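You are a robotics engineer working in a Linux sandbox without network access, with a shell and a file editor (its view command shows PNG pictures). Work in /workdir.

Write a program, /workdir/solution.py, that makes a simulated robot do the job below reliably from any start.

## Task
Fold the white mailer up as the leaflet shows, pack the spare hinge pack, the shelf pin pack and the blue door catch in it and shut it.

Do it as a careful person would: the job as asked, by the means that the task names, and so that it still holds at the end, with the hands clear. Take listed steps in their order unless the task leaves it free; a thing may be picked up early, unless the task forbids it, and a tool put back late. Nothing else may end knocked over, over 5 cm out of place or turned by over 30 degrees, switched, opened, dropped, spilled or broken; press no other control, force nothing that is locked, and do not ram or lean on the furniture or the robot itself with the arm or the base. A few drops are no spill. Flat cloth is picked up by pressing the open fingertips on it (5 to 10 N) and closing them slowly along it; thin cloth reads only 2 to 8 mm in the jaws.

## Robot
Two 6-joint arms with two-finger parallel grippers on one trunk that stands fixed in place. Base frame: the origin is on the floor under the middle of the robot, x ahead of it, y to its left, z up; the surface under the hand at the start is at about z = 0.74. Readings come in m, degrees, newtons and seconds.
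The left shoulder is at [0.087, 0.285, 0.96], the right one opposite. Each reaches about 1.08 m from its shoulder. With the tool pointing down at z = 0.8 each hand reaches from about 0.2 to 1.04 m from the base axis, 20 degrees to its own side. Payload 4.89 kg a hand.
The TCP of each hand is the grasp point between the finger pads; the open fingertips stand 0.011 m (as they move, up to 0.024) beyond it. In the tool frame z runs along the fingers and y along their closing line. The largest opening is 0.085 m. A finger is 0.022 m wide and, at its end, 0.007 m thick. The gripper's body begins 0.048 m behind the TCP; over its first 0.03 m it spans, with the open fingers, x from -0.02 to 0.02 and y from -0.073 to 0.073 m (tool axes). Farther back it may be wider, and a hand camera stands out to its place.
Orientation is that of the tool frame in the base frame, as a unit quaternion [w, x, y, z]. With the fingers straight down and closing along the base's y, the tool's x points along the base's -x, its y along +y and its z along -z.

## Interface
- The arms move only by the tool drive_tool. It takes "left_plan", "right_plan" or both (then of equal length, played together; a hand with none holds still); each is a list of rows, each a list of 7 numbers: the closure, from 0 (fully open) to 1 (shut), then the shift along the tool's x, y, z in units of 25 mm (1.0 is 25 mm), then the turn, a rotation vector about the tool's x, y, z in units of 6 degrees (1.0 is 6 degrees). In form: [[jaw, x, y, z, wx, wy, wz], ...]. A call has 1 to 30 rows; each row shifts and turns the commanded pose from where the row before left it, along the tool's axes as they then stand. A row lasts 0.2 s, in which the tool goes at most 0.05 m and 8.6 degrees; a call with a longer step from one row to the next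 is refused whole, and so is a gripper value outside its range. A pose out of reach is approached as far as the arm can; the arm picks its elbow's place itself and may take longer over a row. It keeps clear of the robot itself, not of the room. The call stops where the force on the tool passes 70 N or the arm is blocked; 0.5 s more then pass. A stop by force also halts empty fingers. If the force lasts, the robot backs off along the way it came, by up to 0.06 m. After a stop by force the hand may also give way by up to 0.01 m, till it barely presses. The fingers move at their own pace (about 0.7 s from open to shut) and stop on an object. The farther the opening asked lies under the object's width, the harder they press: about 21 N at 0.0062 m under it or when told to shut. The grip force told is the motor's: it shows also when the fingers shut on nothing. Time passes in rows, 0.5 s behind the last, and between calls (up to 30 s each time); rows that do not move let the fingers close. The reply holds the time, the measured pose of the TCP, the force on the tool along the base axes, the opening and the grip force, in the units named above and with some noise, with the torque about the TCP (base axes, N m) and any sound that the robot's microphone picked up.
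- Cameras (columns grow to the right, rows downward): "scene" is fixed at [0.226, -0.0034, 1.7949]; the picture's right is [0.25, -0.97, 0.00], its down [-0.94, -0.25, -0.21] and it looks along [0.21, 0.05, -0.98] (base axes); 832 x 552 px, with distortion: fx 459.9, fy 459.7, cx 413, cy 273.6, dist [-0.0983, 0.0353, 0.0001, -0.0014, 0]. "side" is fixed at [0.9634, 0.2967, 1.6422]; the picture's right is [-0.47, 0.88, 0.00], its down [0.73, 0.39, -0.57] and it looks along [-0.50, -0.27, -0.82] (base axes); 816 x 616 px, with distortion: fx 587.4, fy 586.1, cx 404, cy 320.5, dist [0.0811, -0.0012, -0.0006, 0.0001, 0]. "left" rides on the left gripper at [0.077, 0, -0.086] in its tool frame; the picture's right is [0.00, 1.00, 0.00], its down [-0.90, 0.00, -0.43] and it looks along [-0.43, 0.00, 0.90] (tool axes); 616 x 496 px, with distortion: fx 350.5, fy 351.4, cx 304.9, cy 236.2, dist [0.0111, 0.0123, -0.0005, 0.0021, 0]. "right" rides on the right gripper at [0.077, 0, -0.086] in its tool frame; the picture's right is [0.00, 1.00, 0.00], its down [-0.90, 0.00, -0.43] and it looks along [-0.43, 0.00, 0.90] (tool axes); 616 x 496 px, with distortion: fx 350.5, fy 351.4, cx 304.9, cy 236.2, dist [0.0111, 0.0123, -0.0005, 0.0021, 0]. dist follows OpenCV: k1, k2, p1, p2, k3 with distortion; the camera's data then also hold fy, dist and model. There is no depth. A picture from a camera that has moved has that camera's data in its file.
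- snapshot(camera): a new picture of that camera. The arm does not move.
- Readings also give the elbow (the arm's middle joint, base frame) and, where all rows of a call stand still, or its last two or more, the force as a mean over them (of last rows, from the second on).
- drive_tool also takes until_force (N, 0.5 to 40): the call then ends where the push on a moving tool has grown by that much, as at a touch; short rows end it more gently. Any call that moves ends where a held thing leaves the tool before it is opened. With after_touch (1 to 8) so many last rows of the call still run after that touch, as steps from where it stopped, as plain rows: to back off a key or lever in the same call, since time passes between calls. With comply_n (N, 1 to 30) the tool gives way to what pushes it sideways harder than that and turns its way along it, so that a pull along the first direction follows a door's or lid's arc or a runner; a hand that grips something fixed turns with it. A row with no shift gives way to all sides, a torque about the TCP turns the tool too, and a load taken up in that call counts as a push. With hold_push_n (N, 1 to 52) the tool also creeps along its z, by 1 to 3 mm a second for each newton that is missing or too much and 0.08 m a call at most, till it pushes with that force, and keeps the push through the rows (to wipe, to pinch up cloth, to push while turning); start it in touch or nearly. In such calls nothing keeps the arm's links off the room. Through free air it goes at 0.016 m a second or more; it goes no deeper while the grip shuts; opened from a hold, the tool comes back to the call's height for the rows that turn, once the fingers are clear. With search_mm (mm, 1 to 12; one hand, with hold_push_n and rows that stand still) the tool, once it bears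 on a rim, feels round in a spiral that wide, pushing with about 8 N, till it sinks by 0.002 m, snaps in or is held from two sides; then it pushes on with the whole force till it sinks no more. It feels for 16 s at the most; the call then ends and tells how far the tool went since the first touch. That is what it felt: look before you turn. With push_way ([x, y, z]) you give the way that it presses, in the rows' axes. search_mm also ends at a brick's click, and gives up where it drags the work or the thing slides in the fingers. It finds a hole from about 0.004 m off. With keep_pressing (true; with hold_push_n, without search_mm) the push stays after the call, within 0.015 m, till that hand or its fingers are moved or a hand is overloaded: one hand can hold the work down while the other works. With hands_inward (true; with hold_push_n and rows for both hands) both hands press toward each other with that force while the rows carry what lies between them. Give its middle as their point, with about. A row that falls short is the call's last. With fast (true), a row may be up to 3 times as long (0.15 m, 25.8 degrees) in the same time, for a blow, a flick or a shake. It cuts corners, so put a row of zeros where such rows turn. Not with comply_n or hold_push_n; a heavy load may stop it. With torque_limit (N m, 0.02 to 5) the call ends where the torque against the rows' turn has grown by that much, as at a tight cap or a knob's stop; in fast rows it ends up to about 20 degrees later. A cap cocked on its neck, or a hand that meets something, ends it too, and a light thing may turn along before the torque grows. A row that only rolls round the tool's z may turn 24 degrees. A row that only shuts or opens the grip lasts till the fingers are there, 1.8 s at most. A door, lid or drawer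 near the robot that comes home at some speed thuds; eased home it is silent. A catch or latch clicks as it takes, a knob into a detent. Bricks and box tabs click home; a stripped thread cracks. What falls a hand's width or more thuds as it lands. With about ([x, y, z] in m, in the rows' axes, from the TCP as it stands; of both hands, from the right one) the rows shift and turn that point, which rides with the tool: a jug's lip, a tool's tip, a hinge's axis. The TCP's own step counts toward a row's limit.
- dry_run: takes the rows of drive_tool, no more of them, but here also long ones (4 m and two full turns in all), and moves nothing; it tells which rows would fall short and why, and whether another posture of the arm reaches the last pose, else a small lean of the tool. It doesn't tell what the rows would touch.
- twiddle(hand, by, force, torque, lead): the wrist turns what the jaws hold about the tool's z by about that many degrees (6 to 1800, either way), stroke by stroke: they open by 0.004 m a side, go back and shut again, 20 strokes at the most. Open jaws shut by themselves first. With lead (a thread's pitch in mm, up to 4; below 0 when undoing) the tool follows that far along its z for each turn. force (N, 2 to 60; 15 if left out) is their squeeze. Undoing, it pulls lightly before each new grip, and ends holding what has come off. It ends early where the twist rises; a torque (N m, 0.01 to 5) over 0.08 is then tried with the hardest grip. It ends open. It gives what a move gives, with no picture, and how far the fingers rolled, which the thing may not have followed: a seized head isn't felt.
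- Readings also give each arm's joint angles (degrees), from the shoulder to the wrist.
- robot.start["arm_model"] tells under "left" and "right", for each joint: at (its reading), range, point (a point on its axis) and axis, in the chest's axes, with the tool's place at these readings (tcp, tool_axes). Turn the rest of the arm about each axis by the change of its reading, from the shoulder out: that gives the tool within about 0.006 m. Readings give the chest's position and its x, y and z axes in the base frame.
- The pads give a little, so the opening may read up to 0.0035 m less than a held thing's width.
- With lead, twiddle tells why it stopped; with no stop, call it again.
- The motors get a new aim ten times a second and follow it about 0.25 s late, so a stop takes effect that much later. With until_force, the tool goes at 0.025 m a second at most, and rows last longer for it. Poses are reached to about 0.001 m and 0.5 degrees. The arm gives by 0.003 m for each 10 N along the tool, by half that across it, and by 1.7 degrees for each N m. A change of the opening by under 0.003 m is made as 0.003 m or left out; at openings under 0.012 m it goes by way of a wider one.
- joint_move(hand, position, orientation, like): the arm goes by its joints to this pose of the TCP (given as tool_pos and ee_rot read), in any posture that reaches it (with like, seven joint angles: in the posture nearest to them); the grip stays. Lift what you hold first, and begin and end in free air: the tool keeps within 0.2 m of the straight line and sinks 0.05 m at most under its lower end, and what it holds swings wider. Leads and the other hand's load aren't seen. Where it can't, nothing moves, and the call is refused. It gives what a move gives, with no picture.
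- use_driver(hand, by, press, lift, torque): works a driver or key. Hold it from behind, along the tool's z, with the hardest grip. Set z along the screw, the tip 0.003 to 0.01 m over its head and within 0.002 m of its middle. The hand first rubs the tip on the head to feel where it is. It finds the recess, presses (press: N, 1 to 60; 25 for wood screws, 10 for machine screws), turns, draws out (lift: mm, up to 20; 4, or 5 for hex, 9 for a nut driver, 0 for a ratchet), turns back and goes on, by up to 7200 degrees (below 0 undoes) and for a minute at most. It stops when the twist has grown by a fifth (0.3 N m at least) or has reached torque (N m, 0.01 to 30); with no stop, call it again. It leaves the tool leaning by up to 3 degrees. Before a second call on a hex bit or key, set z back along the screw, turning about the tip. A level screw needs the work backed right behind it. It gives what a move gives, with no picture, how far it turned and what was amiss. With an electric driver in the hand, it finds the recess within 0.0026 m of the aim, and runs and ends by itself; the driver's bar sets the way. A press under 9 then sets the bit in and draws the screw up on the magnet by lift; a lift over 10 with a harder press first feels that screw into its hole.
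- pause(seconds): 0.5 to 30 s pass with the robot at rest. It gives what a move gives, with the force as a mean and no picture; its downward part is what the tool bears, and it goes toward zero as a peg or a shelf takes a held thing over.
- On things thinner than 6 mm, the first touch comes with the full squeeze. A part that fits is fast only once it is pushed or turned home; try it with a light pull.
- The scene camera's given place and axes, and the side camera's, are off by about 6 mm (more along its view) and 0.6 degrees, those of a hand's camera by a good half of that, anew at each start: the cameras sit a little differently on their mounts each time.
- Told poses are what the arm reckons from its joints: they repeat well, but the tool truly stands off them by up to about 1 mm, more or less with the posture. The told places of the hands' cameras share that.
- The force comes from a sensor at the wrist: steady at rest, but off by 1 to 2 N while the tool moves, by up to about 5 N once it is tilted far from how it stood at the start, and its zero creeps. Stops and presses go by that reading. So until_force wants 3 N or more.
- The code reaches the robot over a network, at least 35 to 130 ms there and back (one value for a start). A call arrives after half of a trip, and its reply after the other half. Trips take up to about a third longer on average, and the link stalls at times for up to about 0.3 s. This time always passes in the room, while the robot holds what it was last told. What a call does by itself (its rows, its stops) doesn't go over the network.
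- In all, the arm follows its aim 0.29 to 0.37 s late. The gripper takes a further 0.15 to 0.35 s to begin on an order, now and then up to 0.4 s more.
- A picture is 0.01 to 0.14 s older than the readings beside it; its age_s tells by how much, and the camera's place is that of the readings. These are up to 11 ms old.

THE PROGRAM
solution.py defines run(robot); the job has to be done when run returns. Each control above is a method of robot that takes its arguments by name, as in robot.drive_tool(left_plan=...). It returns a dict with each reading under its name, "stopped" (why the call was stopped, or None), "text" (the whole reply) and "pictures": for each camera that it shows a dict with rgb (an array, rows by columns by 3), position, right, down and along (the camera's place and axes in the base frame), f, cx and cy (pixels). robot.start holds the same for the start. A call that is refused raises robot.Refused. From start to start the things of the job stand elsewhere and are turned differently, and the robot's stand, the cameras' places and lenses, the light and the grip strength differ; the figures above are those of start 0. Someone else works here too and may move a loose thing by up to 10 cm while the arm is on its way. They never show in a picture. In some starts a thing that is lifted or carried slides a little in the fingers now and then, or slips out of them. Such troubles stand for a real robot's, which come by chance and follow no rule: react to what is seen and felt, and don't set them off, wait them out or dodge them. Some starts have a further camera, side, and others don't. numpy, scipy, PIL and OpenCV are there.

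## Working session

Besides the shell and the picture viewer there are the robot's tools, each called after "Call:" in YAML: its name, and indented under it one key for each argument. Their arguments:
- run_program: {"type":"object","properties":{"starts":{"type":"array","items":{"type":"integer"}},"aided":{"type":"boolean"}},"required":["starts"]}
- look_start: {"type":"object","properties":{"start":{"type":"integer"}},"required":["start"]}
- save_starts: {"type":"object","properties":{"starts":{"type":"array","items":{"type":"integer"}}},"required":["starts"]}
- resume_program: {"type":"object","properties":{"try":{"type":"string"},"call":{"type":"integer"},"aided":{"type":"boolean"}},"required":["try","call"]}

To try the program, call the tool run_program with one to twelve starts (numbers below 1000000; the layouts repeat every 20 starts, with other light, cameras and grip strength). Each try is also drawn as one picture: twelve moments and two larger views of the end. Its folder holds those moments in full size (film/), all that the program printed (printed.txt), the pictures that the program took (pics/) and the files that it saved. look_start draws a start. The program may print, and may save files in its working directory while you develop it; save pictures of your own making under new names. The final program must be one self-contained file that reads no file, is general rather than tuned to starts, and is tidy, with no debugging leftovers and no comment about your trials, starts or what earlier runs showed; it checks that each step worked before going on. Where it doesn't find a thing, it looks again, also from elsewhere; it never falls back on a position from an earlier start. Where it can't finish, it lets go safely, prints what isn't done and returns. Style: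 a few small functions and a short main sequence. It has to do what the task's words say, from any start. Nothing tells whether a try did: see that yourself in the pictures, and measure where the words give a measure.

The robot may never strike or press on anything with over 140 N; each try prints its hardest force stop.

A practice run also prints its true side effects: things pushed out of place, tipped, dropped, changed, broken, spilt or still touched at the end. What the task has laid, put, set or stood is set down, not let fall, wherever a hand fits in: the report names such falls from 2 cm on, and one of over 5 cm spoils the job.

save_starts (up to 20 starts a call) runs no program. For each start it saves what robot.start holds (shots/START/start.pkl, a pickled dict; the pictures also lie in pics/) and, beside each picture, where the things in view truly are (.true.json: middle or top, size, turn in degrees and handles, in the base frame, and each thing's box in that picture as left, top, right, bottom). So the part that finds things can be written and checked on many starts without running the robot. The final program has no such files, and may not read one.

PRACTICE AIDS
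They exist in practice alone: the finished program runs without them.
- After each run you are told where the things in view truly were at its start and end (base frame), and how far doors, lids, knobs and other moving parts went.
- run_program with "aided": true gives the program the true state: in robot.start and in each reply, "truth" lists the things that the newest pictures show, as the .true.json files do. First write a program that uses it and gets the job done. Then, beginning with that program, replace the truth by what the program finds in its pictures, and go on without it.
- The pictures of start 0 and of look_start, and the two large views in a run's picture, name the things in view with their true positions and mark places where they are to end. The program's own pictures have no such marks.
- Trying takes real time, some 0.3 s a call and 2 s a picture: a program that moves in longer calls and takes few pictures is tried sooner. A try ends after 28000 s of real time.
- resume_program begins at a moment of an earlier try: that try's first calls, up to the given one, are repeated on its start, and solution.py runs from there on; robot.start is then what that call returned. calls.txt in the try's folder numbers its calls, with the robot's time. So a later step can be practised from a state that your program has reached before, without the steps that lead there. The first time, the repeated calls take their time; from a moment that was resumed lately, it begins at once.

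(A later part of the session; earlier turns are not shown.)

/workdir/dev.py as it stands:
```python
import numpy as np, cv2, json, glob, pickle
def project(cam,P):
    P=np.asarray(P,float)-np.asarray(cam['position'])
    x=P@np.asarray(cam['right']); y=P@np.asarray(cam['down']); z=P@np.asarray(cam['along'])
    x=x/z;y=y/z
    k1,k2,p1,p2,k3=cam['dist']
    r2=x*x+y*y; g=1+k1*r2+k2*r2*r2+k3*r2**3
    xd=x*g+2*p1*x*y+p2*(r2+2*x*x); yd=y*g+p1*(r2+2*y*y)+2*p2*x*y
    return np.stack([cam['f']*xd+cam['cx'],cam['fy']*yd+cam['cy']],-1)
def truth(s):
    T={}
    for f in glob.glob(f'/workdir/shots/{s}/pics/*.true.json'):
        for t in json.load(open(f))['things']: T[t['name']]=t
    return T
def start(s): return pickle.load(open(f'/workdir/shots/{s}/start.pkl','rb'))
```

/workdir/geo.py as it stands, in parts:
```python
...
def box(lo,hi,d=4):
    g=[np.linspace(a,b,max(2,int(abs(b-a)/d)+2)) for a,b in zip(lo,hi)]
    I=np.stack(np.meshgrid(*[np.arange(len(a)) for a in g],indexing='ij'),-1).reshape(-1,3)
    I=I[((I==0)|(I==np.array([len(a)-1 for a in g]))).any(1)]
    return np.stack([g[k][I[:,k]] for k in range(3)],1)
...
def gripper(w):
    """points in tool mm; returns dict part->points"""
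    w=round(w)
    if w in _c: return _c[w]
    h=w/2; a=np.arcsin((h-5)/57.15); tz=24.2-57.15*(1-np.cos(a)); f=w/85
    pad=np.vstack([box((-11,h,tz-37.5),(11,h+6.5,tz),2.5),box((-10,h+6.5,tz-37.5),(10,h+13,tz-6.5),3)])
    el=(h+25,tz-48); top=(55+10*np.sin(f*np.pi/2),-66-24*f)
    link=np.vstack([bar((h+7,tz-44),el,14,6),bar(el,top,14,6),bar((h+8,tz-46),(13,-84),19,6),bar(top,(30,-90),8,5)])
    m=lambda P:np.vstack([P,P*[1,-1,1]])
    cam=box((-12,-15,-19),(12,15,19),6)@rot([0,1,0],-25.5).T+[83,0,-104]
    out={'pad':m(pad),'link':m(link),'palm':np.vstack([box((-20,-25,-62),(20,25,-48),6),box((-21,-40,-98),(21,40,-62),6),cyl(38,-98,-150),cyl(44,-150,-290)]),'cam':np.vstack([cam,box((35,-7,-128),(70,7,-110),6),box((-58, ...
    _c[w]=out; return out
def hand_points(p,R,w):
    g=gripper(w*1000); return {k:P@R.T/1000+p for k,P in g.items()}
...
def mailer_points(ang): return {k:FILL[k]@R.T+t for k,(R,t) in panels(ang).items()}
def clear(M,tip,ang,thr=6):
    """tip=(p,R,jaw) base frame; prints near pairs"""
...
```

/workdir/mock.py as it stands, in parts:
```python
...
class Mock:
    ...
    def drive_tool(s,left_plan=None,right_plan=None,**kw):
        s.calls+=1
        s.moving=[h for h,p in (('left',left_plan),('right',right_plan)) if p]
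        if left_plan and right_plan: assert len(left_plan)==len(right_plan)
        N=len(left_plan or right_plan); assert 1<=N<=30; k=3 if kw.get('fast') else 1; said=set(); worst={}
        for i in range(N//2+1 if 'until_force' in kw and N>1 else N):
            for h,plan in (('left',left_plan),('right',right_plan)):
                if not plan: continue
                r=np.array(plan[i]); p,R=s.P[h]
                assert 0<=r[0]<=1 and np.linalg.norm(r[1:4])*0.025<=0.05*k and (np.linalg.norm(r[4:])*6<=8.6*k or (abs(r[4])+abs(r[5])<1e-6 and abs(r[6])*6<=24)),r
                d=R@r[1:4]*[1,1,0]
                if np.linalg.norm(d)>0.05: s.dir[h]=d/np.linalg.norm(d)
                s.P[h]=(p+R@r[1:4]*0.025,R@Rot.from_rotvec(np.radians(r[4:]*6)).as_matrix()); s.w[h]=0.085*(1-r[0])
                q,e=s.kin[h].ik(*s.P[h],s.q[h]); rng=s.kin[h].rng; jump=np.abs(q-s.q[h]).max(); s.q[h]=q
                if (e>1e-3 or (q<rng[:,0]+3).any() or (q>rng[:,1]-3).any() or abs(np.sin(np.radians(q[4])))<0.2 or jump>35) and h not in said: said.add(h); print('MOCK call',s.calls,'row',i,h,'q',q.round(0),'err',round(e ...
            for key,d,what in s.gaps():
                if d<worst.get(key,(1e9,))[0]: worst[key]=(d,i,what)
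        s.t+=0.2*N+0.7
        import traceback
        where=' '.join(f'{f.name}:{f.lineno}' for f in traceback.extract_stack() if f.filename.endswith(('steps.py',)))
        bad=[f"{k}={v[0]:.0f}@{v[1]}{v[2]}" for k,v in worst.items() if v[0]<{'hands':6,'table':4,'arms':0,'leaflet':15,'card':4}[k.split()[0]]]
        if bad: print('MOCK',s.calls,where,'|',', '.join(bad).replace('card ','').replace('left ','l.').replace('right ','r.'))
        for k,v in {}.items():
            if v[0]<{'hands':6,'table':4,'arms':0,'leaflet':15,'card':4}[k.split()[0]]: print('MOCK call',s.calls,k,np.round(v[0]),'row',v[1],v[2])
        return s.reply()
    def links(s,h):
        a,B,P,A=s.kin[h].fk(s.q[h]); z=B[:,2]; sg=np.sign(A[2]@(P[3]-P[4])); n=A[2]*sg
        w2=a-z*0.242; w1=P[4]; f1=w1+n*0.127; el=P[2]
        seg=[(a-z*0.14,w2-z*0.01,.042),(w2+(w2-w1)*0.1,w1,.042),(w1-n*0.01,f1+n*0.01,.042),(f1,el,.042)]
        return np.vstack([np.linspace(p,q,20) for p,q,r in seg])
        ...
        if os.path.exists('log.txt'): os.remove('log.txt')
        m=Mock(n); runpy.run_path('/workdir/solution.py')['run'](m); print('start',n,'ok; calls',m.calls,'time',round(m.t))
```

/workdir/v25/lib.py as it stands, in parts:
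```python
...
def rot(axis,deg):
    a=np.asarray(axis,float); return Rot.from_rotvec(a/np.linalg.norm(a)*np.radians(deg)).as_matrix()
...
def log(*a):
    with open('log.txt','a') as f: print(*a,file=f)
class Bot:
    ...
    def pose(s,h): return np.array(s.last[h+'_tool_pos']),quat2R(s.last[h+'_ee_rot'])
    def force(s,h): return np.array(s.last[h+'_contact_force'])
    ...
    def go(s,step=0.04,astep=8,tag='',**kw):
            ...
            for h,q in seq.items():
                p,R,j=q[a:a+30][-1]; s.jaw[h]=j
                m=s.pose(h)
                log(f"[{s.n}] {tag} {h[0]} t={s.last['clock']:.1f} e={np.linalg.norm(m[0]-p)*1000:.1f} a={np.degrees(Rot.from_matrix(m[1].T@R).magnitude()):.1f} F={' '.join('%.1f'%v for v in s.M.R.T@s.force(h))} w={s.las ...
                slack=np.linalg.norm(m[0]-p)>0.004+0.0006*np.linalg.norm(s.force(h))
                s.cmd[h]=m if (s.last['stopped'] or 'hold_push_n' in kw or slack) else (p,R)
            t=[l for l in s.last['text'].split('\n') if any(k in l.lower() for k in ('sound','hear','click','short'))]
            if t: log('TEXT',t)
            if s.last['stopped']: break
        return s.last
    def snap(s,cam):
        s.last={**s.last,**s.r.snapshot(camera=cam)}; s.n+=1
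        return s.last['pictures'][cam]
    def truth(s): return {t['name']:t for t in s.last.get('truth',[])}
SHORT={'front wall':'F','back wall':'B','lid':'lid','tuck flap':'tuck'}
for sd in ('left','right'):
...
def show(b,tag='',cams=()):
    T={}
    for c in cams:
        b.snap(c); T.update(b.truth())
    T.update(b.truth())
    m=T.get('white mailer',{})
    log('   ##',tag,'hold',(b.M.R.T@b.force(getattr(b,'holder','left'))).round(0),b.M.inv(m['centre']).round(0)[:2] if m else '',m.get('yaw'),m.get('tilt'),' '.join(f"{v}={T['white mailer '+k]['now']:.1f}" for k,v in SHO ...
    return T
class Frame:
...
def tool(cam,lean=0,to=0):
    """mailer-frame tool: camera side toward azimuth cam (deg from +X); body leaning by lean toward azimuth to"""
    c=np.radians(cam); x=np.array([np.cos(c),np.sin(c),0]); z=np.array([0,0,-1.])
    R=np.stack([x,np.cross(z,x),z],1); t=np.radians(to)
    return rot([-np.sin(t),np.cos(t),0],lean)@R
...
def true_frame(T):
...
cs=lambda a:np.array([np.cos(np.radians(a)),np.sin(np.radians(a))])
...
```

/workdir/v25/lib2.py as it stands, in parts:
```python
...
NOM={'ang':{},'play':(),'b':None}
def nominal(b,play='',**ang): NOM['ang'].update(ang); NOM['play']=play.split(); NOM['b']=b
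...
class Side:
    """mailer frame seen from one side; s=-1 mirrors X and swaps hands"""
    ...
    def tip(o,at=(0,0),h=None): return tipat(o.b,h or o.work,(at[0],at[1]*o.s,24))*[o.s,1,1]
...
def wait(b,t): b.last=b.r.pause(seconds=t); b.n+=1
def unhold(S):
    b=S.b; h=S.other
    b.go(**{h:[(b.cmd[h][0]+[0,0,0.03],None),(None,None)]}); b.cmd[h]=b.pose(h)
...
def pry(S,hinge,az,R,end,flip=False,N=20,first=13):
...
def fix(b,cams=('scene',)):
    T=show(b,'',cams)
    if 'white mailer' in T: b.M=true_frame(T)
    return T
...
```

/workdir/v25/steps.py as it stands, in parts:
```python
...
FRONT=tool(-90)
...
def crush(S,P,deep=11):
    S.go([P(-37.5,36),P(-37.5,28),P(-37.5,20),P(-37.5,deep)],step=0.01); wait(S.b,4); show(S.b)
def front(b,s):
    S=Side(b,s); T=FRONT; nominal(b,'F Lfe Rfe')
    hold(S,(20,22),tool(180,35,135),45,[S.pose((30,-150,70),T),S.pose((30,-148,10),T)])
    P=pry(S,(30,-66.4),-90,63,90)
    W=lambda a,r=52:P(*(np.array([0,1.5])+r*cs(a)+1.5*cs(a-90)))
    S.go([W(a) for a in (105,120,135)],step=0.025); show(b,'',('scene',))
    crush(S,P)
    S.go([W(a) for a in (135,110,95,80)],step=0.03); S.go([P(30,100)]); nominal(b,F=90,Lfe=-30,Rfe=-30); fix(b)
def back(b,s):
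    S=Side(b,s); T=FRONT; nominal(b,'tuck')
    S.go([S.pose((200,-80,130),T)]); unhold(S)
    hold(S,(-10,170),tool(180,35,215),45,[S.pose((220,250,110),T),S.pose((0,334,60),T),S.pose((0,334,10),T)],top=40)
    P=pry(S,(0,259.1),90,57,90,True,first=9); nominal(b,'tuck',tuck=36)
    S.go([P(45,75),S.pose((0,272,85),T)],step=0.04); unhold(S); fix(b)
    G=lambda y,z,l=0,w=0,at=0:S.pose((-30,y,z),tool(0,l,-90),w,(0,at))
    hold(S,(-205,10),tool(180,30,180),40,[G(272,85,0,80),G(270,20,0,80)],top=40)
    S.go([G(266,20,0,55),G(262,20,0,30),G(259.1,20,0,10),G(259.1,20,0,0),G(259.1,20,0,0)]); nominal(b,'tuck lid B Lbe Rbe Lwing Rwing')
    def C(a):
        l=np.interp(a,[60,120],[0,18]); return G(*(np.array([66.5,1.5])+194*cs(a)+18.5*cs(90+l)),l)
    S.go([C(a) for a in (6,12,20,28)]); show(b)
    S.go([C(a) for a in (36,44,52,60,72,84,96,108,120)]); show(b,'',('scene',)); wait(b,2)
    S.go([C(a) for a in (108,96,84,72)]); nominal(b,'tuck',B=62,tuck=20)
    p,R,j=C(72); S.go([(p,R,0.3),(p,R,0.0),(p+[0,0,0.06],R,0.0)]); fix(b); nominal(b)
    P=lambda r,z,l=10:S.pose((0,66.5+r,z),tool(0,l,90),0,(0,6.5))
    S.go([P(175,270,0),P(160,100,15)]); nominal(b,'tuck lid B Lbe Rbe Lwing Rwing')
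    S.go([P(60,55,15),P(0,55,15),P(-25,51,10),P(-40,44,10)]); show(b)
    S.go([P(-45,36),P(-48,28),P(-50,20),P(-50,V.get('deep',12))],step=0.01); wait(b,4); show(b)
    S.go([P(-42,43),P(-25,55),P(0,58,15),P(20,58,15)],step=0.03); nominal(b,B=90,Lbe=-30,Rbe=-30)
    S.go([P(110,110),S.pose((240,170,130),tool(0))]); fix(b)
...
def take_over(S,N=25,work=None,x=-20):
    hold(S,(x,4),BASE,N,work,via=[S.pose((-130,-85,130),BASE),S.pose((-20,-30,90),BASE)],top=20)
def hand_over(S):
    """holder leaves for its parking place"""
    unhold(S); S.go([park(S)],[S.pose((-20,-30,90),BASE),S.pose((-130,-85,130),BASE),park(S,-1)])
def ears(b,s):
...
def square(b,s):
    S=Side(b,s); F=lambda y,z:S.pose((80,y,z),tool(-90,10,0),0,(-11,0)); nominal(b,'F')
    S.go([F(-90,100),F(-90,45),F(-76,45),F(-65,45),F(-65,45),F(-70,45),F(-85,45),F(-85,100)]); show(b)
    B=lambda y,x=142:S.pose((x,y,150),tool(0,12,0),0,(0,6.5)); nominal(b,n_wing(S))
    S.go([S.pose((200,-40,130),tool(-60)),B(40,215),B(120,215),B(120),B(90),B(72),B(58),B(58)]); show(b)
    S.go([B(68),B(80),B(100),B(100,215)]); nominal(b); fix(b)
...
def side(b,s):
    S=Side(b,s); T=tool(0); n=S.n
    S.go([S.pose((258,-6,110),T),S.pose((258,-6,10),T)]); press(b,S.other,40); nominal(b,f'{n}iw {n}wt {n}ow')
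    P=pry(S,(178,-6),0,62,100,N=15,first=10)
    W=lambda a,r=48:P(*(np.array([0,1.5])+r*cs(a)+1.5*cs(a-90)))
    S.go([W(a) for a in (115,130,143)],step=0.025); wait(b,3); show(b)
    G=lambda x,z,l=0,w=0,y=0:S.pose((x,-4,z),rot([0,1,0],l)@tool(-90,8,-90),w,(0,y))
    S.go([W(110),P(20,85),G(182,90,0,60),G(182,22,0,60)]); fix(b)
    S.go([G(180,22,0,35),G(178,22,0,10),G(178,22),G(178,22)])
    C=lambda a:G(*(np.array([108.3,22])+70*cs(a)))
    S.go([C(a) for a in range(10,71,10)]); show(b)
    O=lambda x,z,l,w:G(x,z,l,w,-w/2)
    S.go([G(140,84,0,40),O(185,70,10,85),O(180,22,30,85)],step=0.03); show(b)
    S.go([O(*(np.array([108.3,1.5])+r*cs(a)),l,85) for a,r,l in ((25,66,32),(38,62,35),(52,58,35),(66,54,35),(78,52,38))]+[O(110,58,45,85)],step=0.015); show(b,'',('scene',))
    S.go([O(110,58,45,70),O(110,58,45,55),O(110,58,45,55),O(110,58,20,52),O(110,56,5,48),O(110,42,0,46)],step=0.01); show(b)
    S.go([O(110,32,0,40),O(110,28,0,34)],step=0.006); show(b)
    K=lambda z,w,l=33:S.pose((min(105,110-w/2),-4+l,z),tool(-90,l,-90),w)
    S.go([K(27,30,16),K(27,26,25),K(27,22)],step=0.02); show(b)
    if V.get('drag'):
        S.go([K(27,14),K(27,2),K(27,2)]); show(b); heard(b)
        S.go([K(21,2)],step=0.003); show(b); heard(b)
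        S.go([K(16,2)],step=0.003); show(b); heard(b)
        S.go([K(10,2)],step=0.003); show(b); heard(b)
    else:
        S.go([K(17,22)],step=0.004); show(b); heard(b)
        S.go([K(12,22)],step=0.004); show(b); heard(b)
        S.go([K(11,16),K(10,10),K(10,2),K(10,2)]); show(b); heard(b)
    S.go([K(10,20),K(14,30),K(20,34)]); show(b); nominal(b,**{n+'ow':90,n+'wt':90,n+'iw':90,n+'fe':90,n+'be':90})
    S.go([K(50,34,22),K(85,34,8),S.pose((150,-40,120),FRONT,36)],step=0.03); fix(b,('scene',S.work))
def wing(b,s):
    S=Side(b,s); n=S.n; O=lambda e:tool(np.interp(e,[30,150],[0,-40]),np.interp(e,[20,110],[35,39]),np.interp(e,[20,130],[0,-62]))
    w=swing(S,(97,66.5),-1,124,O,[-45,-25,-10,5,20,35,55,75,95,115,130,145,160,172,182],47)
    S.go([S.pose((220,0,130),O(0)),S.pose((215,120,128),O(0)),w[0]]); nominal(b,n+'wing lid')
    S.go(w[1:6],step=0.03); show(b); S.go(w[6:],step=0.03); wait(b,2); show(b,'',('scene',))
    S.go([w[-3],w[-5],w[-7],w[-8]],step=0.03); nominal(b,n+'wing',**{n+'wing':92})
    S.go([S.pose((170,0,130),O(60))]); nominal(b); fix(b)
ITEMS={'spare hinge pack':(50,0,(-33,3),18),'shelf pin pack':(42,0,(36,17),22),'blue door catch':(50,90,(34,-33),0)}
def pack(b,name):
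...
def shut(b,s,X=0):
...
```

```bash
cd /workdir; python3 - <<'E'
s=open('steps.py').read()
a=s.index("    P=pry(S,(30,-66.4),-90,63,90)"); b=s.index("    crush(S,P)\n")
s=s[:a]+'''    P=pry(S,(30,-66.4),-90,63,63); W=sweep(S,P,63,135); show(b,'',('scene',))
'''+s[b:]
s=s.replace("def front(b,s):",'''def sweep(S,P,R,end):
    def W(a):
        if a>90: return P(*(np.array([0,1.5])+(R-13)*cs(a)+1.5*cs(a-90)))
        r,z=R*cs(a)+1.5*cs(a-90); return P(r,max(0.5,z-11.5))
    S.go([P(*((R+9)*cs(63))),P(R+9,45),P(R+6,2)]); show(S.b)
    S.go([W(a) for a in (10,22,35,48,62,76,90,105,120,(120+end)/2,end)],step=0.025)
    return W
def front(b,s):''')
a=s.index("    P=pry(S,(178,-6),0,62,100"); b=s.index("    S.go([O(110,58,45,70)")
s=s[:a]+'''    P=pry(S,(178,-6),0,62,63,N=15,first=10); W=sweep(S,P,62,143); wait(b,3); show(b)
    G=lambda x,z,l=0,w=0,y=0:S.pose((x,-4,z),rot([0,1,0],l)@tool(-90,8,-90),w,(0,y))
    S.go([W(110),P(20,85),G(182,90,0,60),G(182,22,0,60)]); fix(b)
    S.go([G(180,22,0,35),G(178,22,0,10),G(178,22),G(178,22)])
    def C(a,w=0):
        l=np.interp(a,[0,50],[0,-15]); return G(*(np.array([108.3,1.5])+69.7*cs(a)+20.5*cs(90-l)),l,w)
    S.go([C(a) for a in (10,20,30,40,50,60,70,79,87,87,87,87)]); show(b)
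    O=lambda x,z,l,w:G(x,z,l,w,-w/2)
    S.go([C(72),C(58),C(44),C(44,25),C(44,50),O(182,62,-5,72),O(182,48,20,85),O(168,30,46,85)],step=0.03); show(b)
    S.go([O(*(np.array([108.3,1.5])+r*cs(a)),l,85) for a,r,l in ((38,61,47),(50,59,47),(63,58,47),(76,57,46))]+[O(110,58,45,85)],step=0.015); show(b,'',('scene',))
'''+s[b:]
s=s.replace("[-45,-25,-10,5,20,35,55,75,95,115,130,145,160,172,182],47)","[-45,-25,-10,5,20,35,55,75,95,115,130,145,160,172,182],40)")
s=s.replace("G(272,85,0,80),G(270,20,0,80)]","G(274,85,0,85),G(274,20,0,85)]").replace("S.pose((0,272,85),T)","S.pose((0,274,85),T)")
open('steps.py','w').write(s)
E
cat > solution.py <<'E'
import sys,os,time
sys.path.insert(0,'/workdir')
from steps import *
def run(robot):
    b=Bot(robot); t0=time.time(); log(time.ctime()); fix(b); NOM['ang'].update(F=90,B=90,Rfe=92,Rbe=92,Lfe=92,Lbe=92)
    side(b,1)
    log(time.time()-t0)
E
cat > full.py <<'E'
import sys,os,time
sys.path.insert(0,'/workdir')
from steps import *
def run(robot):
    b=Bot(robot); t0=time.time(); log(time.ctime()); b.seen=b.truth()
    b.M=true_frame(b.truth()); NOM['ang'].clear()
    front(b,-1); back(b,-1); unhold(Side(b,-1)); ears(b,-1); hand_over(Side(b,-1))
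    ears(b,1); square(b,1); side(b,1); hand_over(Side(b,1))
    take_over(Side(b,-1)); side(b,-1); wing(b,-1); hand_over(Side(b,-1))
    take_over(Side(b,1)); wing(b,1); hand_over(Side(b,1))
    for name in ITEMS: pack(b,name)
    shut(b,1)
    log(time.time()-t0)
E
sed -i "s#runpy.run_path('/workdir/solution.py')#runpy.run_path(os.environ.get('PROG','/workdir/solution.py'))#" mock.py
PROG=/workdir/full.py python3 mock.py 13 2>&1 | grep -v 'ears:' | cut -c1-160 | head -20
```

```text
MOCK 88 side:85 | r.pad-Rfe=-1@6
MOCK 94 side:97 | r.palm-Rfe=4@2
MOCK 95 side:98 | r.palm-Rfe=0@1
MOCK 96 side:99 | r.pad-Rfe=2@2, r.link-Rfe=-1@2, r.palm-Rfe=-0@0, r.pad-Rbe=-1@2, r.link-Rbe=-0@2
MOCK 97 side:100 | r.link-Rfe=3@1, r.palm-Rfe=-0@0
MOCK 98 side:101 | r.pad-Rbe=4@0, r.pad-Row=0@0, r.link-Row=3@0, r.pad-Rwt=0@1, r.link-Rwt=3@0
MOCK 117 side:85 | l.pad-Lfe=-1@6
MOCK 123 side:97 | l.palm-Lfe=4@2
MOCK 124 side:98 | l.palm-Lfe=0@1
MOCK 125 side:99 | l.pad-Lfe=2@2, l.link-Lfe=-1@2, l.palm-Lfe=-0@0, l.pad-Lbe=-1@2, l.link-Lbe=-0@2
MOCK 126 side:100 | l.link-Lfe=3@1, l.palm-Lfe=-0@0
MOCK 127 side:101 | l.pad-Lbe=4@0, l.pad-Low=0@0, l.link-Low=3@0, l.pad-Lwt=0@1, l.link-Lwt=3@0
MOCK 130 wing:105 | l.link-Lwing=2@17
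MOCK 143 wing:105 | r.link-Rwing=2@17
start 13 ok; calls 186 time 329
```

```bash
cd /workdir; sed -i 's/O(182,62,-5,72)/O(181,70,0,60)/' steps.py; PROG=/workdir/full.py python3 mock.py 13 2>&1 | grep 'side:85' | cut -c1-160 | head
```

```text
(no output)
```

Call:
resume_program:
  try: "025_start13"
  call: 74
  aided: true

```text
start 13: the program ran to its end; ended at 187 s after 25 calls; force stops 0; side effects: spares box is still touched; spares box right side is still touched; spares box right inner is still touched; picture: runs/026_start13/film.png
truly, at the start (base frame, m): white mailer middle [0.463, -0.03, 0.741], turned -77.0 degrees; spare hinge pack middle [0.442, 0.337, 0.75], turned 79.0 degrees; white mailer inside top [0.467, -0.029, 0.743], turned -77.0 degrees; shelf pin pack middle [0.493, -0.359, 0.749], turned -178.0 degrees; blue door catch middle [0.691, -0.301, 0.748], turned 123.0 degrees; white mailer right inner wall middle [0.509, -0.234, 0.741], turned to 0.0 degrees (shut 90.0, open 0.0); white mailer left back ear middle [0.527, 0.123, 0.741], turned to 0.0 degrees (shut 90.0, open 0.0); white mailer right wall top middle [0.501, -0.2, 0.741], turned to 0.0 degrees (shut 90.0, open 0.0); white mailer left lid wing middle [0.627, 0.131, 0.741], turned to 0.0 degrees (shut 90.0, open 0.0); white mailer left inner wall middle [0.417, 0.174, 0.741], turned to 0.0 degrees (shut 90.0, open 0.0); white mailer left wall top middle [0.424, 0.141, 0.741], turned to 0.0 degrees (shut 90.0, open 0.0); white mailer left outer wall middle [0.432, 0.107, 0.741], turned to 0.0 degrees (shut 90.0, open 0.0); white mailer right back ear middle [0.587, -0.14, 0.741], turned to 0.0 degrees (shut 90.0, open 0.0); white mailer right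 outer wall middle [0.493, -0.166, 0.741], turned to 0.0 degrees (shut 90.0, open 0.0); white mailer right lid wing middle [0.68, -0.104, 0.741], turned to 0.0 degrees (shut 90.0, open 0.0); white mailer back wall middle [0.558, -0.008, 0.741], turned to -0.0 degrees (shut 90.0, open 0.0)
truly, at the end (base frame, m): white mailer middle [0.47, -0.029, 0.741], turned -75.0 degrees; spare hinge pack middle [0.442, 0.337, 0.75], turned 79.0 degrees; white mailer inside top [0.474, -0.028, 0.743], turned -75.0 degrees; shelf pin pack middle [0.493, -0.359, 0.749], turned -178.0 degrees; blue door catch middle [0.691, -0.301, 0.748], turned 123.0 degrees; white mailer right wall top middle [0.498, -0.132, 0.808], turned to 31.6 degrees (shut 90.0, open 0.0); white mailer right inner wall middle [0.491, -0.106, 0.792], turned to 94.8 degrees (shut 90.0, open 0.0); white mailer right outer wall middle [0.498, -0.134, 0.773], turned to 90.0 degrees (shut 90.0, open 0.0); white mailer right back ear middle [0.533, -0.119, 0.773], turned to 93.0 degrees (shut 90.0, open 0.0); white mailer right front ear middle [0.462, -0.138, 0.771], turned to 94.3 degrees (shut 90.0, open 0.0); white mailer left front ear middle [0.408, 0.06, 0.771], turned to 95.5 degrees (shut 90.0, open 0.0); white mailer front wall middle [0.406, -0.047, 0.773], turned to 91.0 degrees (shut 90.0, open 0.0); white mailer left back ear middle [0.479, 0.08, 0.773], turned to 93.6 degrees (shut 90.0, open 0.0); white mailer back wall middle [0.535, -0.012, 0.773], turned to 88.4 degrees (shut 90.0, open 0.0); white mailer right lid wing middle [0.568, -0.128, 0.871], turned to 1.4 degrees (shut 90.0, open 0.0); white mailer left outer wall middle [0.433, 0.106, 0.742], turned to 0.0 degrees (shut 90.0, open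 0.0)
truly, parts that move: white mailer right inner wall turns from 90 (shut) to 0 (open) degrees: 0 at the start, 0 to 135.8 on the way, 94.8 at the end; white mailer left back ear turns from 90 (shut) to 0 (open) degrees: 0 at the start, -56.3 to 164.5 on the way, 93.6 at the end; white mailer right wall top turns from 90 (shut) to 0 (open) degrees: 0 at the start, -2.3 to 53.5 on the way, 31.6 at the end; white mailer left lid wing turns from 90 (shut) to 0 (open) degrees: 0 at the start, 0 to 0.1 on the way, 0.1 at the end; white mailer left inner wall turns from 90 (shut) to 0 (open) degrees: 0 at the start, 0 to 0 on the way, -0 at the end; white mailer left wall top turns from 90 (shut) to 0 (open) degrees: 0 at the start, 0 to 0 on the way, -0 at the end; white mailer left outer wall turns from 90 (shut) to 0 (open) degrees: 0 at the start, 0 to 0.1 on the way, 0 at the end; white mailer right back ear turns from 90 (shut) to 0 (open) degrees: 0 at the start, -56.3 to 162.9 on the way, 93 at the end
```

```bash
cd /workdir; cat > lq <<'E'
#!/bin/bash
# compact log: drops ear/unchanged angles. usage: lq RUN [from] [to]
python3 - "$@" <<'P'
import sys,re
L=open(f'/workdir/runs/{sys.argv[1]}/log.txt').read().split('\n'); a=int(sys.argv[2]) if len(sys.argv)>2 else 1; z=int(sys.argv[3]) if len(sys.argv)>3 else 9999
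last={}
for i,l in enumerate(L,1):
    if '##' in l:
        A=dict(re.findall(r'(\w+)=(-?[\d.]+)',l)); head=l[:l.index(next(iter(A))+'=')] if A else l
        ch=' '.join(f'{k}={v}' for k,v in A.items() if abs(float(v)-last.get(k,0))>0.8)
        last.update({k:float(v) for k,v in A.items() if abs(float(v)-last.get(k,0))>0.8})
        l=re.sub(r'\s+',' ',head.replace('##','#').replace('hold','').replace('.0 ',' ').replace('. ',' ').replace('.]',']'))+ch
    else: l=re.sub(r' a=[\d.]+','',l).replace('.0 ',' ').replace(']  ','] ')
    if a<=i<=z: print(l[:150])
P
E
chmod +x lq; ./lq 026_start13
```

```text
Mon Dec 28 09:59:25 2026
 # [-2 4 26] [467 -32] -77 0 F=91.1 B=89.2 lid=1.5 Lfe=95.7 Lbe=93.7 Rfe=94.9 Rbe=93.0 Rwing=1.4
[2] r t=145.5 e=0.3 F=-0.2 -0.3 0.1 w=0 
[3] l t=146.5 e=0.1 F=-6.6 -2.9 39.7 w=0 
[4] r t=148.2 e=6.8 F=22.7 -2.1 1.2 w=0 
N 22.6 z 0 shift -2.7 c 7.3
[5] r t=150.6 e=4.5 F=7.8 -3.3 10 w=0 
[6] r t=151.9 e=0.3 F=-0.2 -0.2 0.2 w=0 
 # [-11 -6 42] [ 1 -1] -77 0 Riw=25.4
[7] r t=154.7 e=0.8 F=2 0.1 1.2 w=0 
 # [-10 -4 41] [ 1 -1] -77 0 Row=3.3 Rwt=10.1 Riw=134.8
[9] r t=162.4 e=0.8 F=0.1 -0.1 0.5 w=60 
 # [-10 -5 41] [ 1 -1] -77 0 Row=0.9 Rwt=1.3 Riw=76.0
[11] r t=164.4 e=0.4 F=2 1.2 -0.2 w=3 
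[12] r t=167.5 e=1.1 F=1.6 1.6 -1.4 w=3 
 # [-10 -5 41] [-0 -0] -77 0 Row=88.2 Rwt=-2.3 Riw=19.2
[13] r t=171.5 e=0.7 F=0.4 0.3 0.6 w=85 
 # [-9 -4 40] [-0 -0] -77 0 Row=42.3 Riw=58.6
[14] r t=173.2 e=0.7 F=2.2 0.5 0.1 w=85 
 # [-9 -4 40] [-0 -0] -77 0 Row=90.4
[16] r t=176.2 e=1.8 F=1.4 0.3 4.7 w=56 
 # [-9 -4 41] [0 1] -77 0 Row=85.9 Rwt=1.8 Riw=118.7
[17] r t=177.4 e=1 F=1.2 0.1 2.4 w=35 
 # [-9 -4 40] [0 1] -77 0 Rfe=93.8 Rbe=91.9 Row=89.5 Rwt=8.5 Riw=135.8
[18] r t=179.6 e=2 F=-0.6 -1.2 -0.6 w=23 STOP stopped in row 4 (right hand): the held thing left the tool; the comma
 # [-9 1 40] [-0 5] -75 0 Rfe=90.0 Rbe=90.0 Row=90.4 Rwt=26.9 Riw=133.5
[19] r t=181 e=3.3 F=0.6 0.5 7.6 w=22 
 # [-8 0 40] [-0 5] -75 0 Rwt=33.6 Riw=131.1
[20] r t=182 e=4.6 F=2.6 -0.8 12.2 w=22 
 # [-8 1 40] [-0 5] -75 0 Rwt=36.5 Riw=129.9
[21] r t=183.9 e=4.4 F=-6.9 -0.8 11.3 w=12 
 # [-8 1 39] [-0 5] -75 0 Rwt=53.5 Riw=124.0
[22] r t=185.9 e=2.7 F=8.9 0.1 -1.7 w=34 
 # [-9 0 40] [-0 5] -75 0 Rfe=94.3 Rbe=93.5 Rwt=42.2 Riw=114.4
[23] r t=187 e=100.3 F=0.9 -0 -1.6 w=33 STOP stopped in row 3 (right hand): the held thing left the tool; the comma
 # [-8 -0 39] [-0 4] -75 0 Rwt=31.6 Riw=94.8
181.69808506965637
```

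```bash
cd /workdir; ls runs/026_start13/film runs/026_start13/pics; python3 - <<'E'
import dev,json
T=dev.truth(14)
for k in ('white mailer right inner wall','white mailer right wall top','white mailer right outer wall','white mailer tuck flap','white mailer'): print({a:b for a,b in T[k].items() if a not in('box',)})
E
```

```text
runs/026_start13/film:
00_0s.png
01_18s.png
02_29s.png
03_48s.png
04_64s.png
05_86s.png
06_100s.png
07_120s.png
08_144s.png
09_162s.png
10_173s.png
11_187s.png

runs/026_start13/pics:
097_scene.json
097_scene.png
108_scene.json
108_scene.png
114_scene.json
114_scene.png
124_scene.json
124_scene.png
125_right.json
125_right.png
{'name': 'white mailer right inner wall', 'centre': [0.603, -0.253, 0.741], 'handles': [[0.617, -0.272, 0.741]], 'moves': 'turns', 'axis': [-0.82, -0.57, 0.0], 'pivot': [0.586, -0.228, 0.741], 'now': 0.0, 'shut_open': [90.0, 0.0]}
{'name': 'white mailer right wall top', 'centre': [0.584, -0.225, 0.741], 'moves': 'turns', 'axis': [-0.82, -0.57, 0.0], 'pivot': [0.582, -0.222, 0.741], 'now': 0.0, 'shut_open': [90.0, 0.0]}Traceback (most recent call last):
  File "<stdin>", line 3, in <module>
KeyError: 'white mailer right outer wall'
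```

View /workdir/pics/ortho.png

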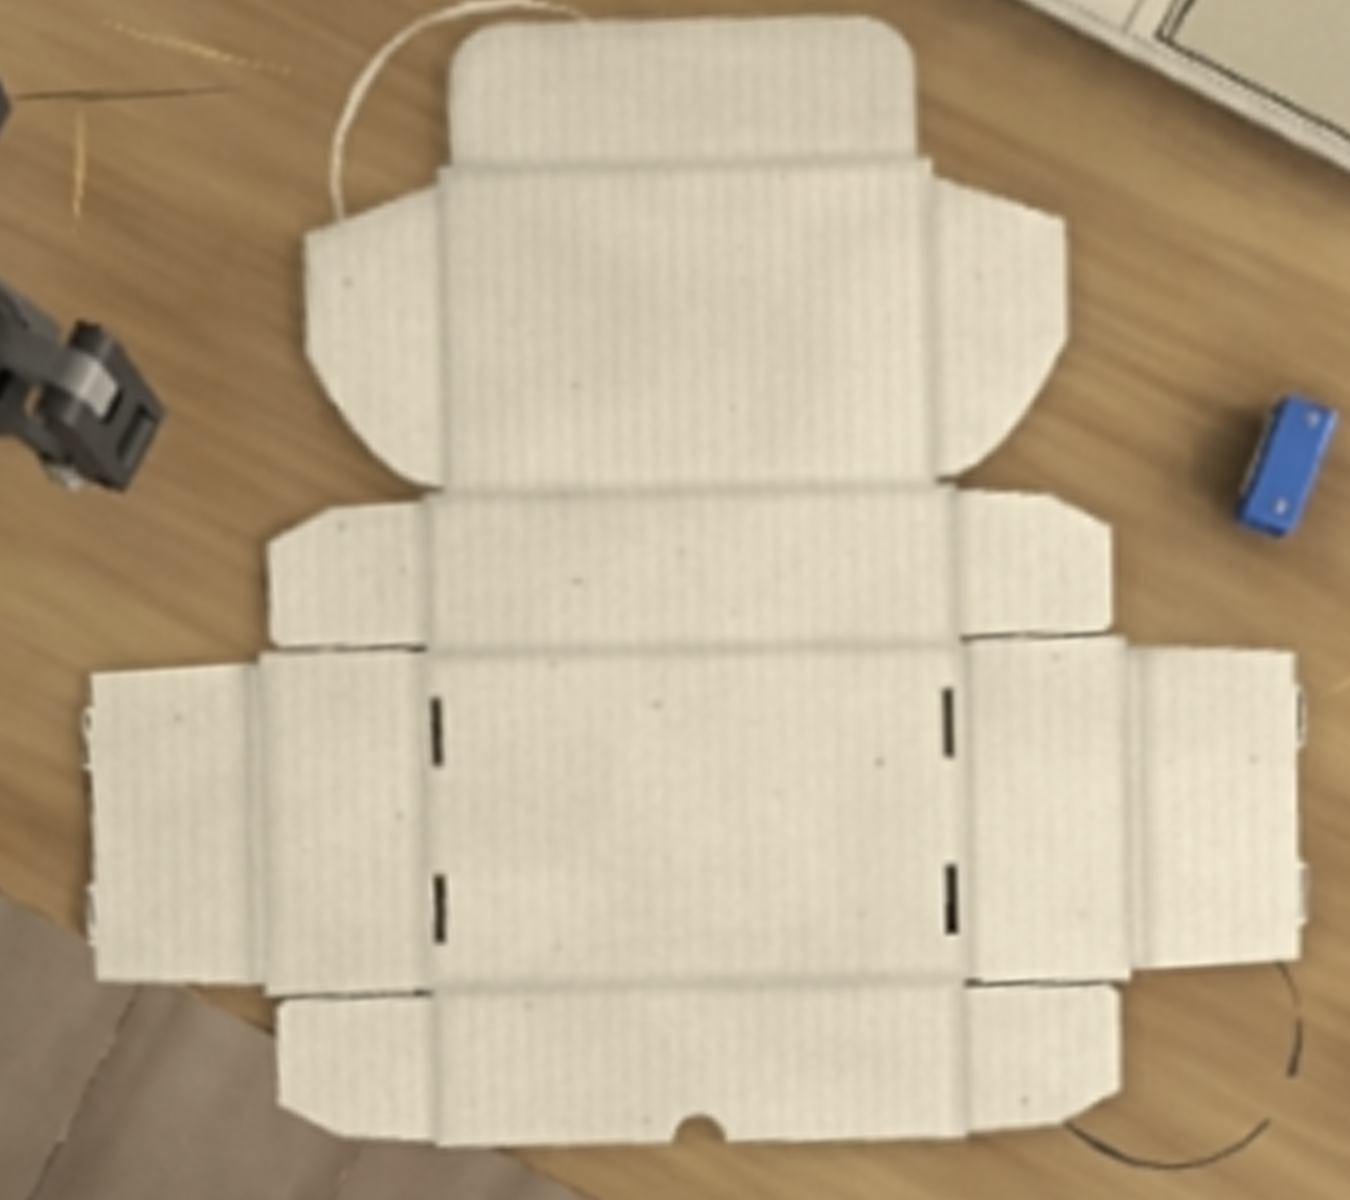

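View /workdir/runs/026_start13/film.png

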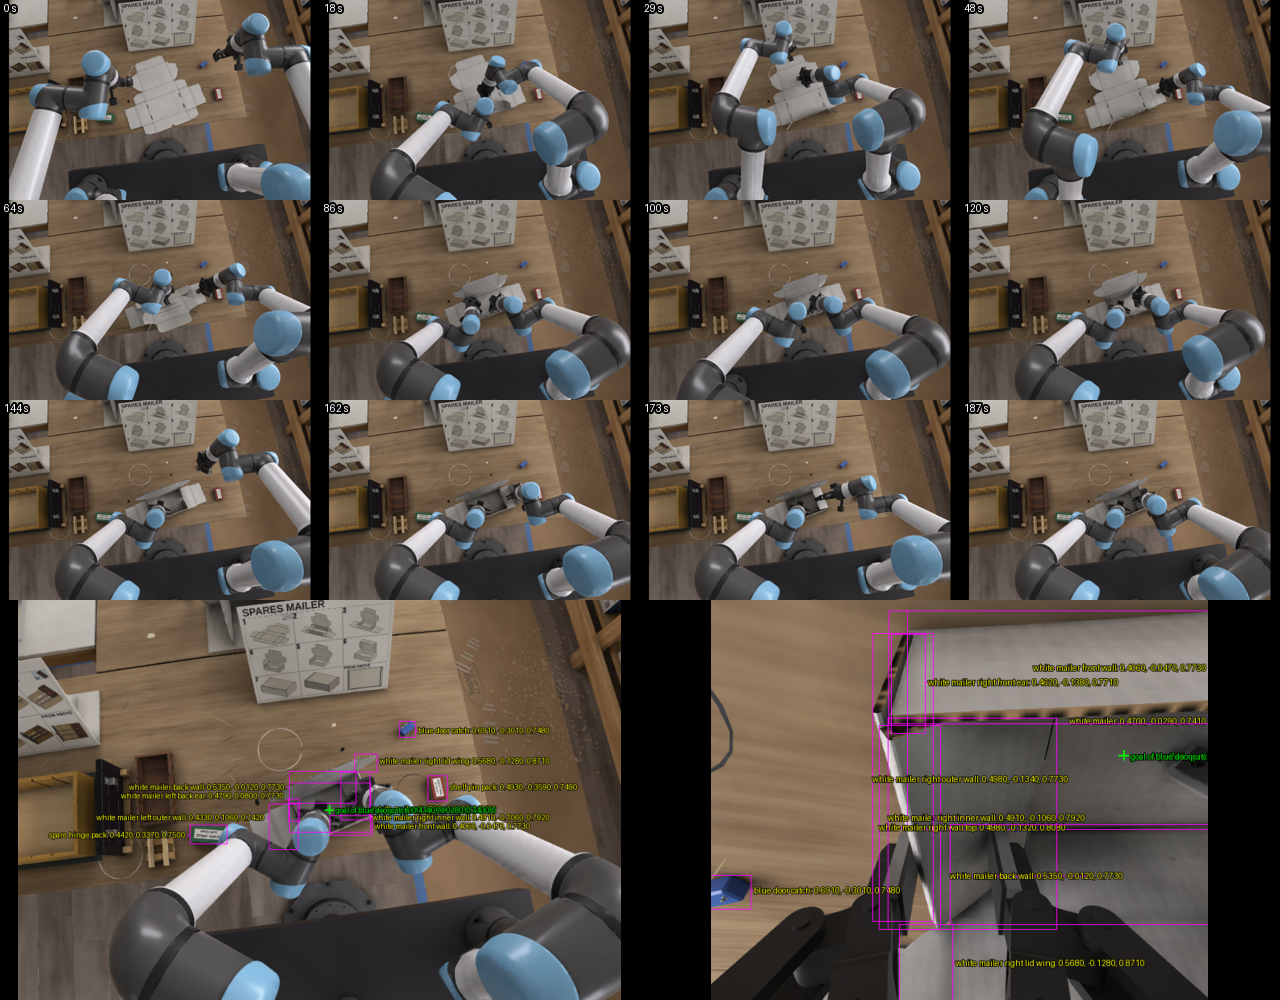

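```bash
cd /workdir
cat > /tmp/o.py <<'E'
import sys; sys.path.insert(0,'/workdir')
from lib2 import *
import geo,mock,dev
from scipy.spatial import cKDTree
m=mock.Mock(13); M=Frame(0.5,0.0,-90)
A=dict(F=90,B=90,Rfe=90,Rbe=90,Lfe=92,Lbe=92,Row=90,Rwt=90,Riw=90)
P=geo.mailer_points(A); box=cKDTree(np.vstack([P[k] for k in P if k not in('Row','Rwt','Riw','Rfe','Rbe','base')]))
def pts(h,t):
    q,e=m.kin[h].ik(t[0],t[1],m.kin[h].at.copy()+[0,0,30,30,0,0]); m.q[h]=q
    H=np.vstack(list(geo.hand_points(t[0],t[1],0.085*(1-t[2])).values()))[::3]
    return (H-M.o)@M.R*1000,(m.links(h)-M.o)@M.R*1000,e
res=[]
for yp,lp in ((-25,20),(-30,14),(-36,8),(-20,25)):
    H,L,e=pts('right',M.tip((105,yp,20),tool(-90,lp,-90),1-12/85)); TH=cKDTree(H); TL=cKDTree(L)
    c0=min(box.query(geo_H)[0].min() for geo_H in (H,pts('right',M.tip((93,yp,26),tool(-90,lp,-90),1-34/85))[0]))-1.5
    best=[]
    for y in (15,25,35,45):
      for cam in (150,180,200,220,240,270):
        for l in (20,30,40):
          for to in (180,195,210):
            h,l2,e=pts('left',M.tip((104,y,66),tool(cam,l,to)))
            c=(TH.query(h,distance_upper_bound=60)[0].min(),box.query(h,distance_upper_bound=60)[0].min()-1.5,TL.query(l2)[0].min()-95,TL.query(h)[0].min()-50,TH.query(l2)[0].min()-50)
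            best.append((min(c),y,cam,l,to,np.round(c),round(e,3)))
    best.sort(key=lambda t:-t[0]); print(yp,lp,'pinch clear',round(c0))
    for t in best[:4]: print('  ',t[1:])
E
time python3 /tmp/o.py
```

```text
-25 20 pinch clear 3
   (35, 270, 40, 210, array([ 2.,  7., 18.,  8., 23.]), np.float64(0.0))
   (15, 180, 40, 195, array([ 2.,  3., 30., 12., 35.]), np.float64(0.0))
   (35, 220, 40, 210, array([ 1.,  3., 18.,  2., 23.]), np.float64(0.0))
   (25, 270, 40, 210, array([ 1., 17., 13.,  5., 17.]), np.float64(0.0))
-30 14 pinch clear 4
   (35, 270, 40, 210, array([ 2.,  7., 12.,  4., 15.]), np.float64(0.0))
   (15, 180, 40, 195, array([ 1.,  3., 23.,  1., 27.]), np.float64(0.0))
   (15, 270, 40, 195, array([ 1.,  9., 23.,  3., 27.]), np.float64(0.0))
   (35, 270, 40, 180, array([17.,  0., 55., 17., 49.]), np.float64(0.0))
-36 8 pinch clear 4
   (35, 270, 40, 180, array([14.,  0., 47., 15., 45.]), np.float64(0.0))
   (25, 270, 40, 195, array([ 1.,  0., 23.,  3., 25.]), np.float64(0.0))
   (45, 180, 40, 180, array([14., -0., 54., 28., 49.]), np.float64(0.0))
   (15, 180, 40, 180, array([ 3., -0., 35., 13., 38.]), np.float64(0.0))
-20 25 pinch clear 3
   (15, 270, 40, 195, array([ 3.,  9., 36.,  7., 37.]), np.float64(0.0))
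   (35, 220, 40, 210, array([ 2.,  3., 24.,  6., 25.]), np.float64(0.0))
   (15, 150, 40, 195, array([ 2.,  7., 36.,  3., 37.]), np.float64(0.0))
   (35, 240, 40, 210, array([ 2.,  8., 24.,  5., 25.]), np.float64(0.0))
real	0m16.773s
user	0m16.490s
sys	0m0.117s
```

```bash
cd /workdir; sed -i 's/for y in (15,25,35,45)/for y in (10,18,26,34)/; s/for cam in (150,180,200,220,240,270)/for cam in (180,220,240,255,270,290)/; s/for l in (20,30,40)/for l in (45,52)/; s/for to in (180,195,210)/for to in (180,188,196)/' /tmp/o.py; python3 /tmp/o.py
```

```text
-25 20 pinch clear 3
   (10, 290, 52, 188, array([ 9.,  7., 53.,  8., 43.]), np.float64(0.0))
   (10, 270, 52, 188, array([ 6.,  8., 53., 22., 43.]), np.float64(0.0))
   (10, 255, 52, 188, array([ 6.,  6., 53., 11., 43.]), np.float64(0.0))
   (10, 240, 52, 188, array([ 5.,  8., 53.,  7., 43.]), np.float64(0.0))
-30 14 pinch clear 4
   (10, 270, 52, 188, array([ 5.,  8., 48., 12., 40.]), np.float64(0.0))
   (10, 290, 52, 188, array([ 5.,  7., 48., 10., 40.]), np.float64(0.0))
   (18, 290, 52, 196, array([ 4., 12., 41.,  8., 35.]), np.float64(0.0))
   (26, 290, 52, 196, array([ 8.,  4., 44.,  7., 37.]), np.float64(0.0))
-36 8 pinch clear 4
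   (10, 290, 52, 196, array([ 4., 19., 35., 10., 32.]), np.float64(0.0))
   (10, 270, 52, 188, array([ 4.,  8., 44.,  4., 39.]), np.float64(0.0))
   (10, 290, 52, 188, array([ 3.,  7., 44., 13., 39.]), np.float64(0.0))
   (26, 290, 52, 196, array([ 3.,  4., 40., 10., 35.]), np.float64(0.0))
-20 25 pinch clear 3
   (10, 290, 52, 188, array([14.,  7., 57.,  8., 46.]), np.float64(0.0))
   (10, 240, 52, 188, array([ 6.,  8., 57., 11., 46.]), np.float64(0.0))
   (10, 255, 52, 188, array([ 6.,  6., 57., 17., 46.]), np.float64(0.0))
   (26, 240, 52, 196, array([ 6.,  5., 53., 13., 42.]), np.float64(0.0))
```

```bash
cd /workdir; grep -h -m2 'left the tool' runs/026_start13/calls.txt runs/026_start13/printed.txt | cut -c1-500; tail -5 runs/026_start13/calls.txt | cut -c1-400; grep -h 'passed its limit' runs/025_start13/calls.txt | head -1 | cut -c1-500
```

```text
95 183.9 s drive_tool
96 185.9 s drive_tool
97 187.0 s drive_tool
98 187.1 s snapshot
99 187.2 s snapshot
```

```bash
cd /workdir; python3 - <<'E'
s=open('lib.py').read()
s=s.replace("""            if s.last['stopped']: break""","""            if s.last['stopped']:
                if not getattr(s,'said',0): s.said=1; log(s.last['stopped'])
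                if 'held thing' in s.last['stopped']:
                    import re
                    k=a+int(re.search(r'row (\\d+)',s.last['stopped']).group(1))-1
                    return s.go(step,astep,tag,**{h:q[min(k,N-1):] for h,q in seq.items()},**kw)
                break""")
open('lib.py','w').write(s)
s=open('steps.py').read()
a=s.index("    O=lambda x,z,l,w:G(x,z,l,w,-w/2)"); b=s.index("def wing")
s=s[:a]+'''    def O(x,z,l,w,y=30,f=22): return S.pose((x,y,z),rot([0,1,0],l)@tool(-90,f,-90),w,(0,-w/2))
    S.go([C(72),C(58),C(44),C(44,25),C(44,50),O(181,70,0,60,5,12),O(182,50,20,85,18,17),O(168,33,46,85)],step=0.03); show(b)
    S.go([O(*(np.array([108.3,1.5])+r*cs(a)),l,85) for a,r,l in ((38,62,47),(50,60,47),(63,59,47),(76,58,46))]+[O(110,59,45,85)],step=0.015); show(b,'',('scene',))
    K=lambda z,w,f=45,l=0:O(min(110,105+w/2),z,l,w,30,f)
    S.go([K(59,70,22,45),K(59,55,22,45),K(59,55,22,45),K(60,52,32,20),K(59,48,42,5),K(46,46)],step=0.01); show(b)
    S.go([K(36,40),K(31,34),K(30,22),K(30,22)],step=0.006); show(b)
    for z,w in ((24,20),(19,18),(14,16),(10,16),(7,16)):
        S.go([K(z,w)],step=0.004); show(b)
        if S.force()[2]>30: break
    S.go([K(z,2),K(z,2)]); show(b)
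    S.go([K(z,24),K(30,30)]); show(b); nominal(b,**{n+'ow':90,n+'wt':90,n+'iw':90,n+'fe':90,n+'be':90})
    S.go([O(122,60,0,34,15,35),O(122,90,0,34,0,15),S.pose((150,-40,120),FRONT,36)],step=0.03); fix(b,('scene',S.work))
'''+s[b:]
open('steps.py','w').write(s)
s=open('geo.py').read()
s=s.replace("box((-20,-25,-62),(20,25,-48),6),box((-21,-40,-98),(21,40,-62),6)","box((-19,-20,-72),(19,20,-63),6),box((-21,-40,-98),(21,40,-72),6)")
open('geo.py','w').write(s)
E
PROG=/workdir/full.py python3 mock.py 13 2>&1 | grep -v 'ears:\| l\.' | cut -c1-160 | head -20
```

```text
MOCK 89 side:86 | r.pad-Rbe=2@4
MOCK 91 side:88 | r.pad-Rbe=2@1
MOCK 92 side:89 | r.link-Rfe=3@2
MOCK 94 side:91 | r.palm-Rfe=4@1
MOCK 95 side:91 | r.palm-Rfe=-1@1
MOCK 96 side:91 | r.link-Rfe=4@0, r.palm-Rfe=-1@0
MOCK 97 side:91 | r.link-Rfe=4@0, r.palm-Rfe=-1@0
MOCK 98 side:93 | r.pad-Rfe=-0@0, r.link-Rfe=-1@0, r.palm-Rfe=0@0, r.pad-Rbe=-1@0, r.link-Rbe=-1@0
MOCK 99 side:94 | r.link-Rfe=0@0, r.palm-Rfe=0@0
MOCK 147 wing:99 | r.link-Rwing=2@17
start 13 ok; calls 190 time 332
```

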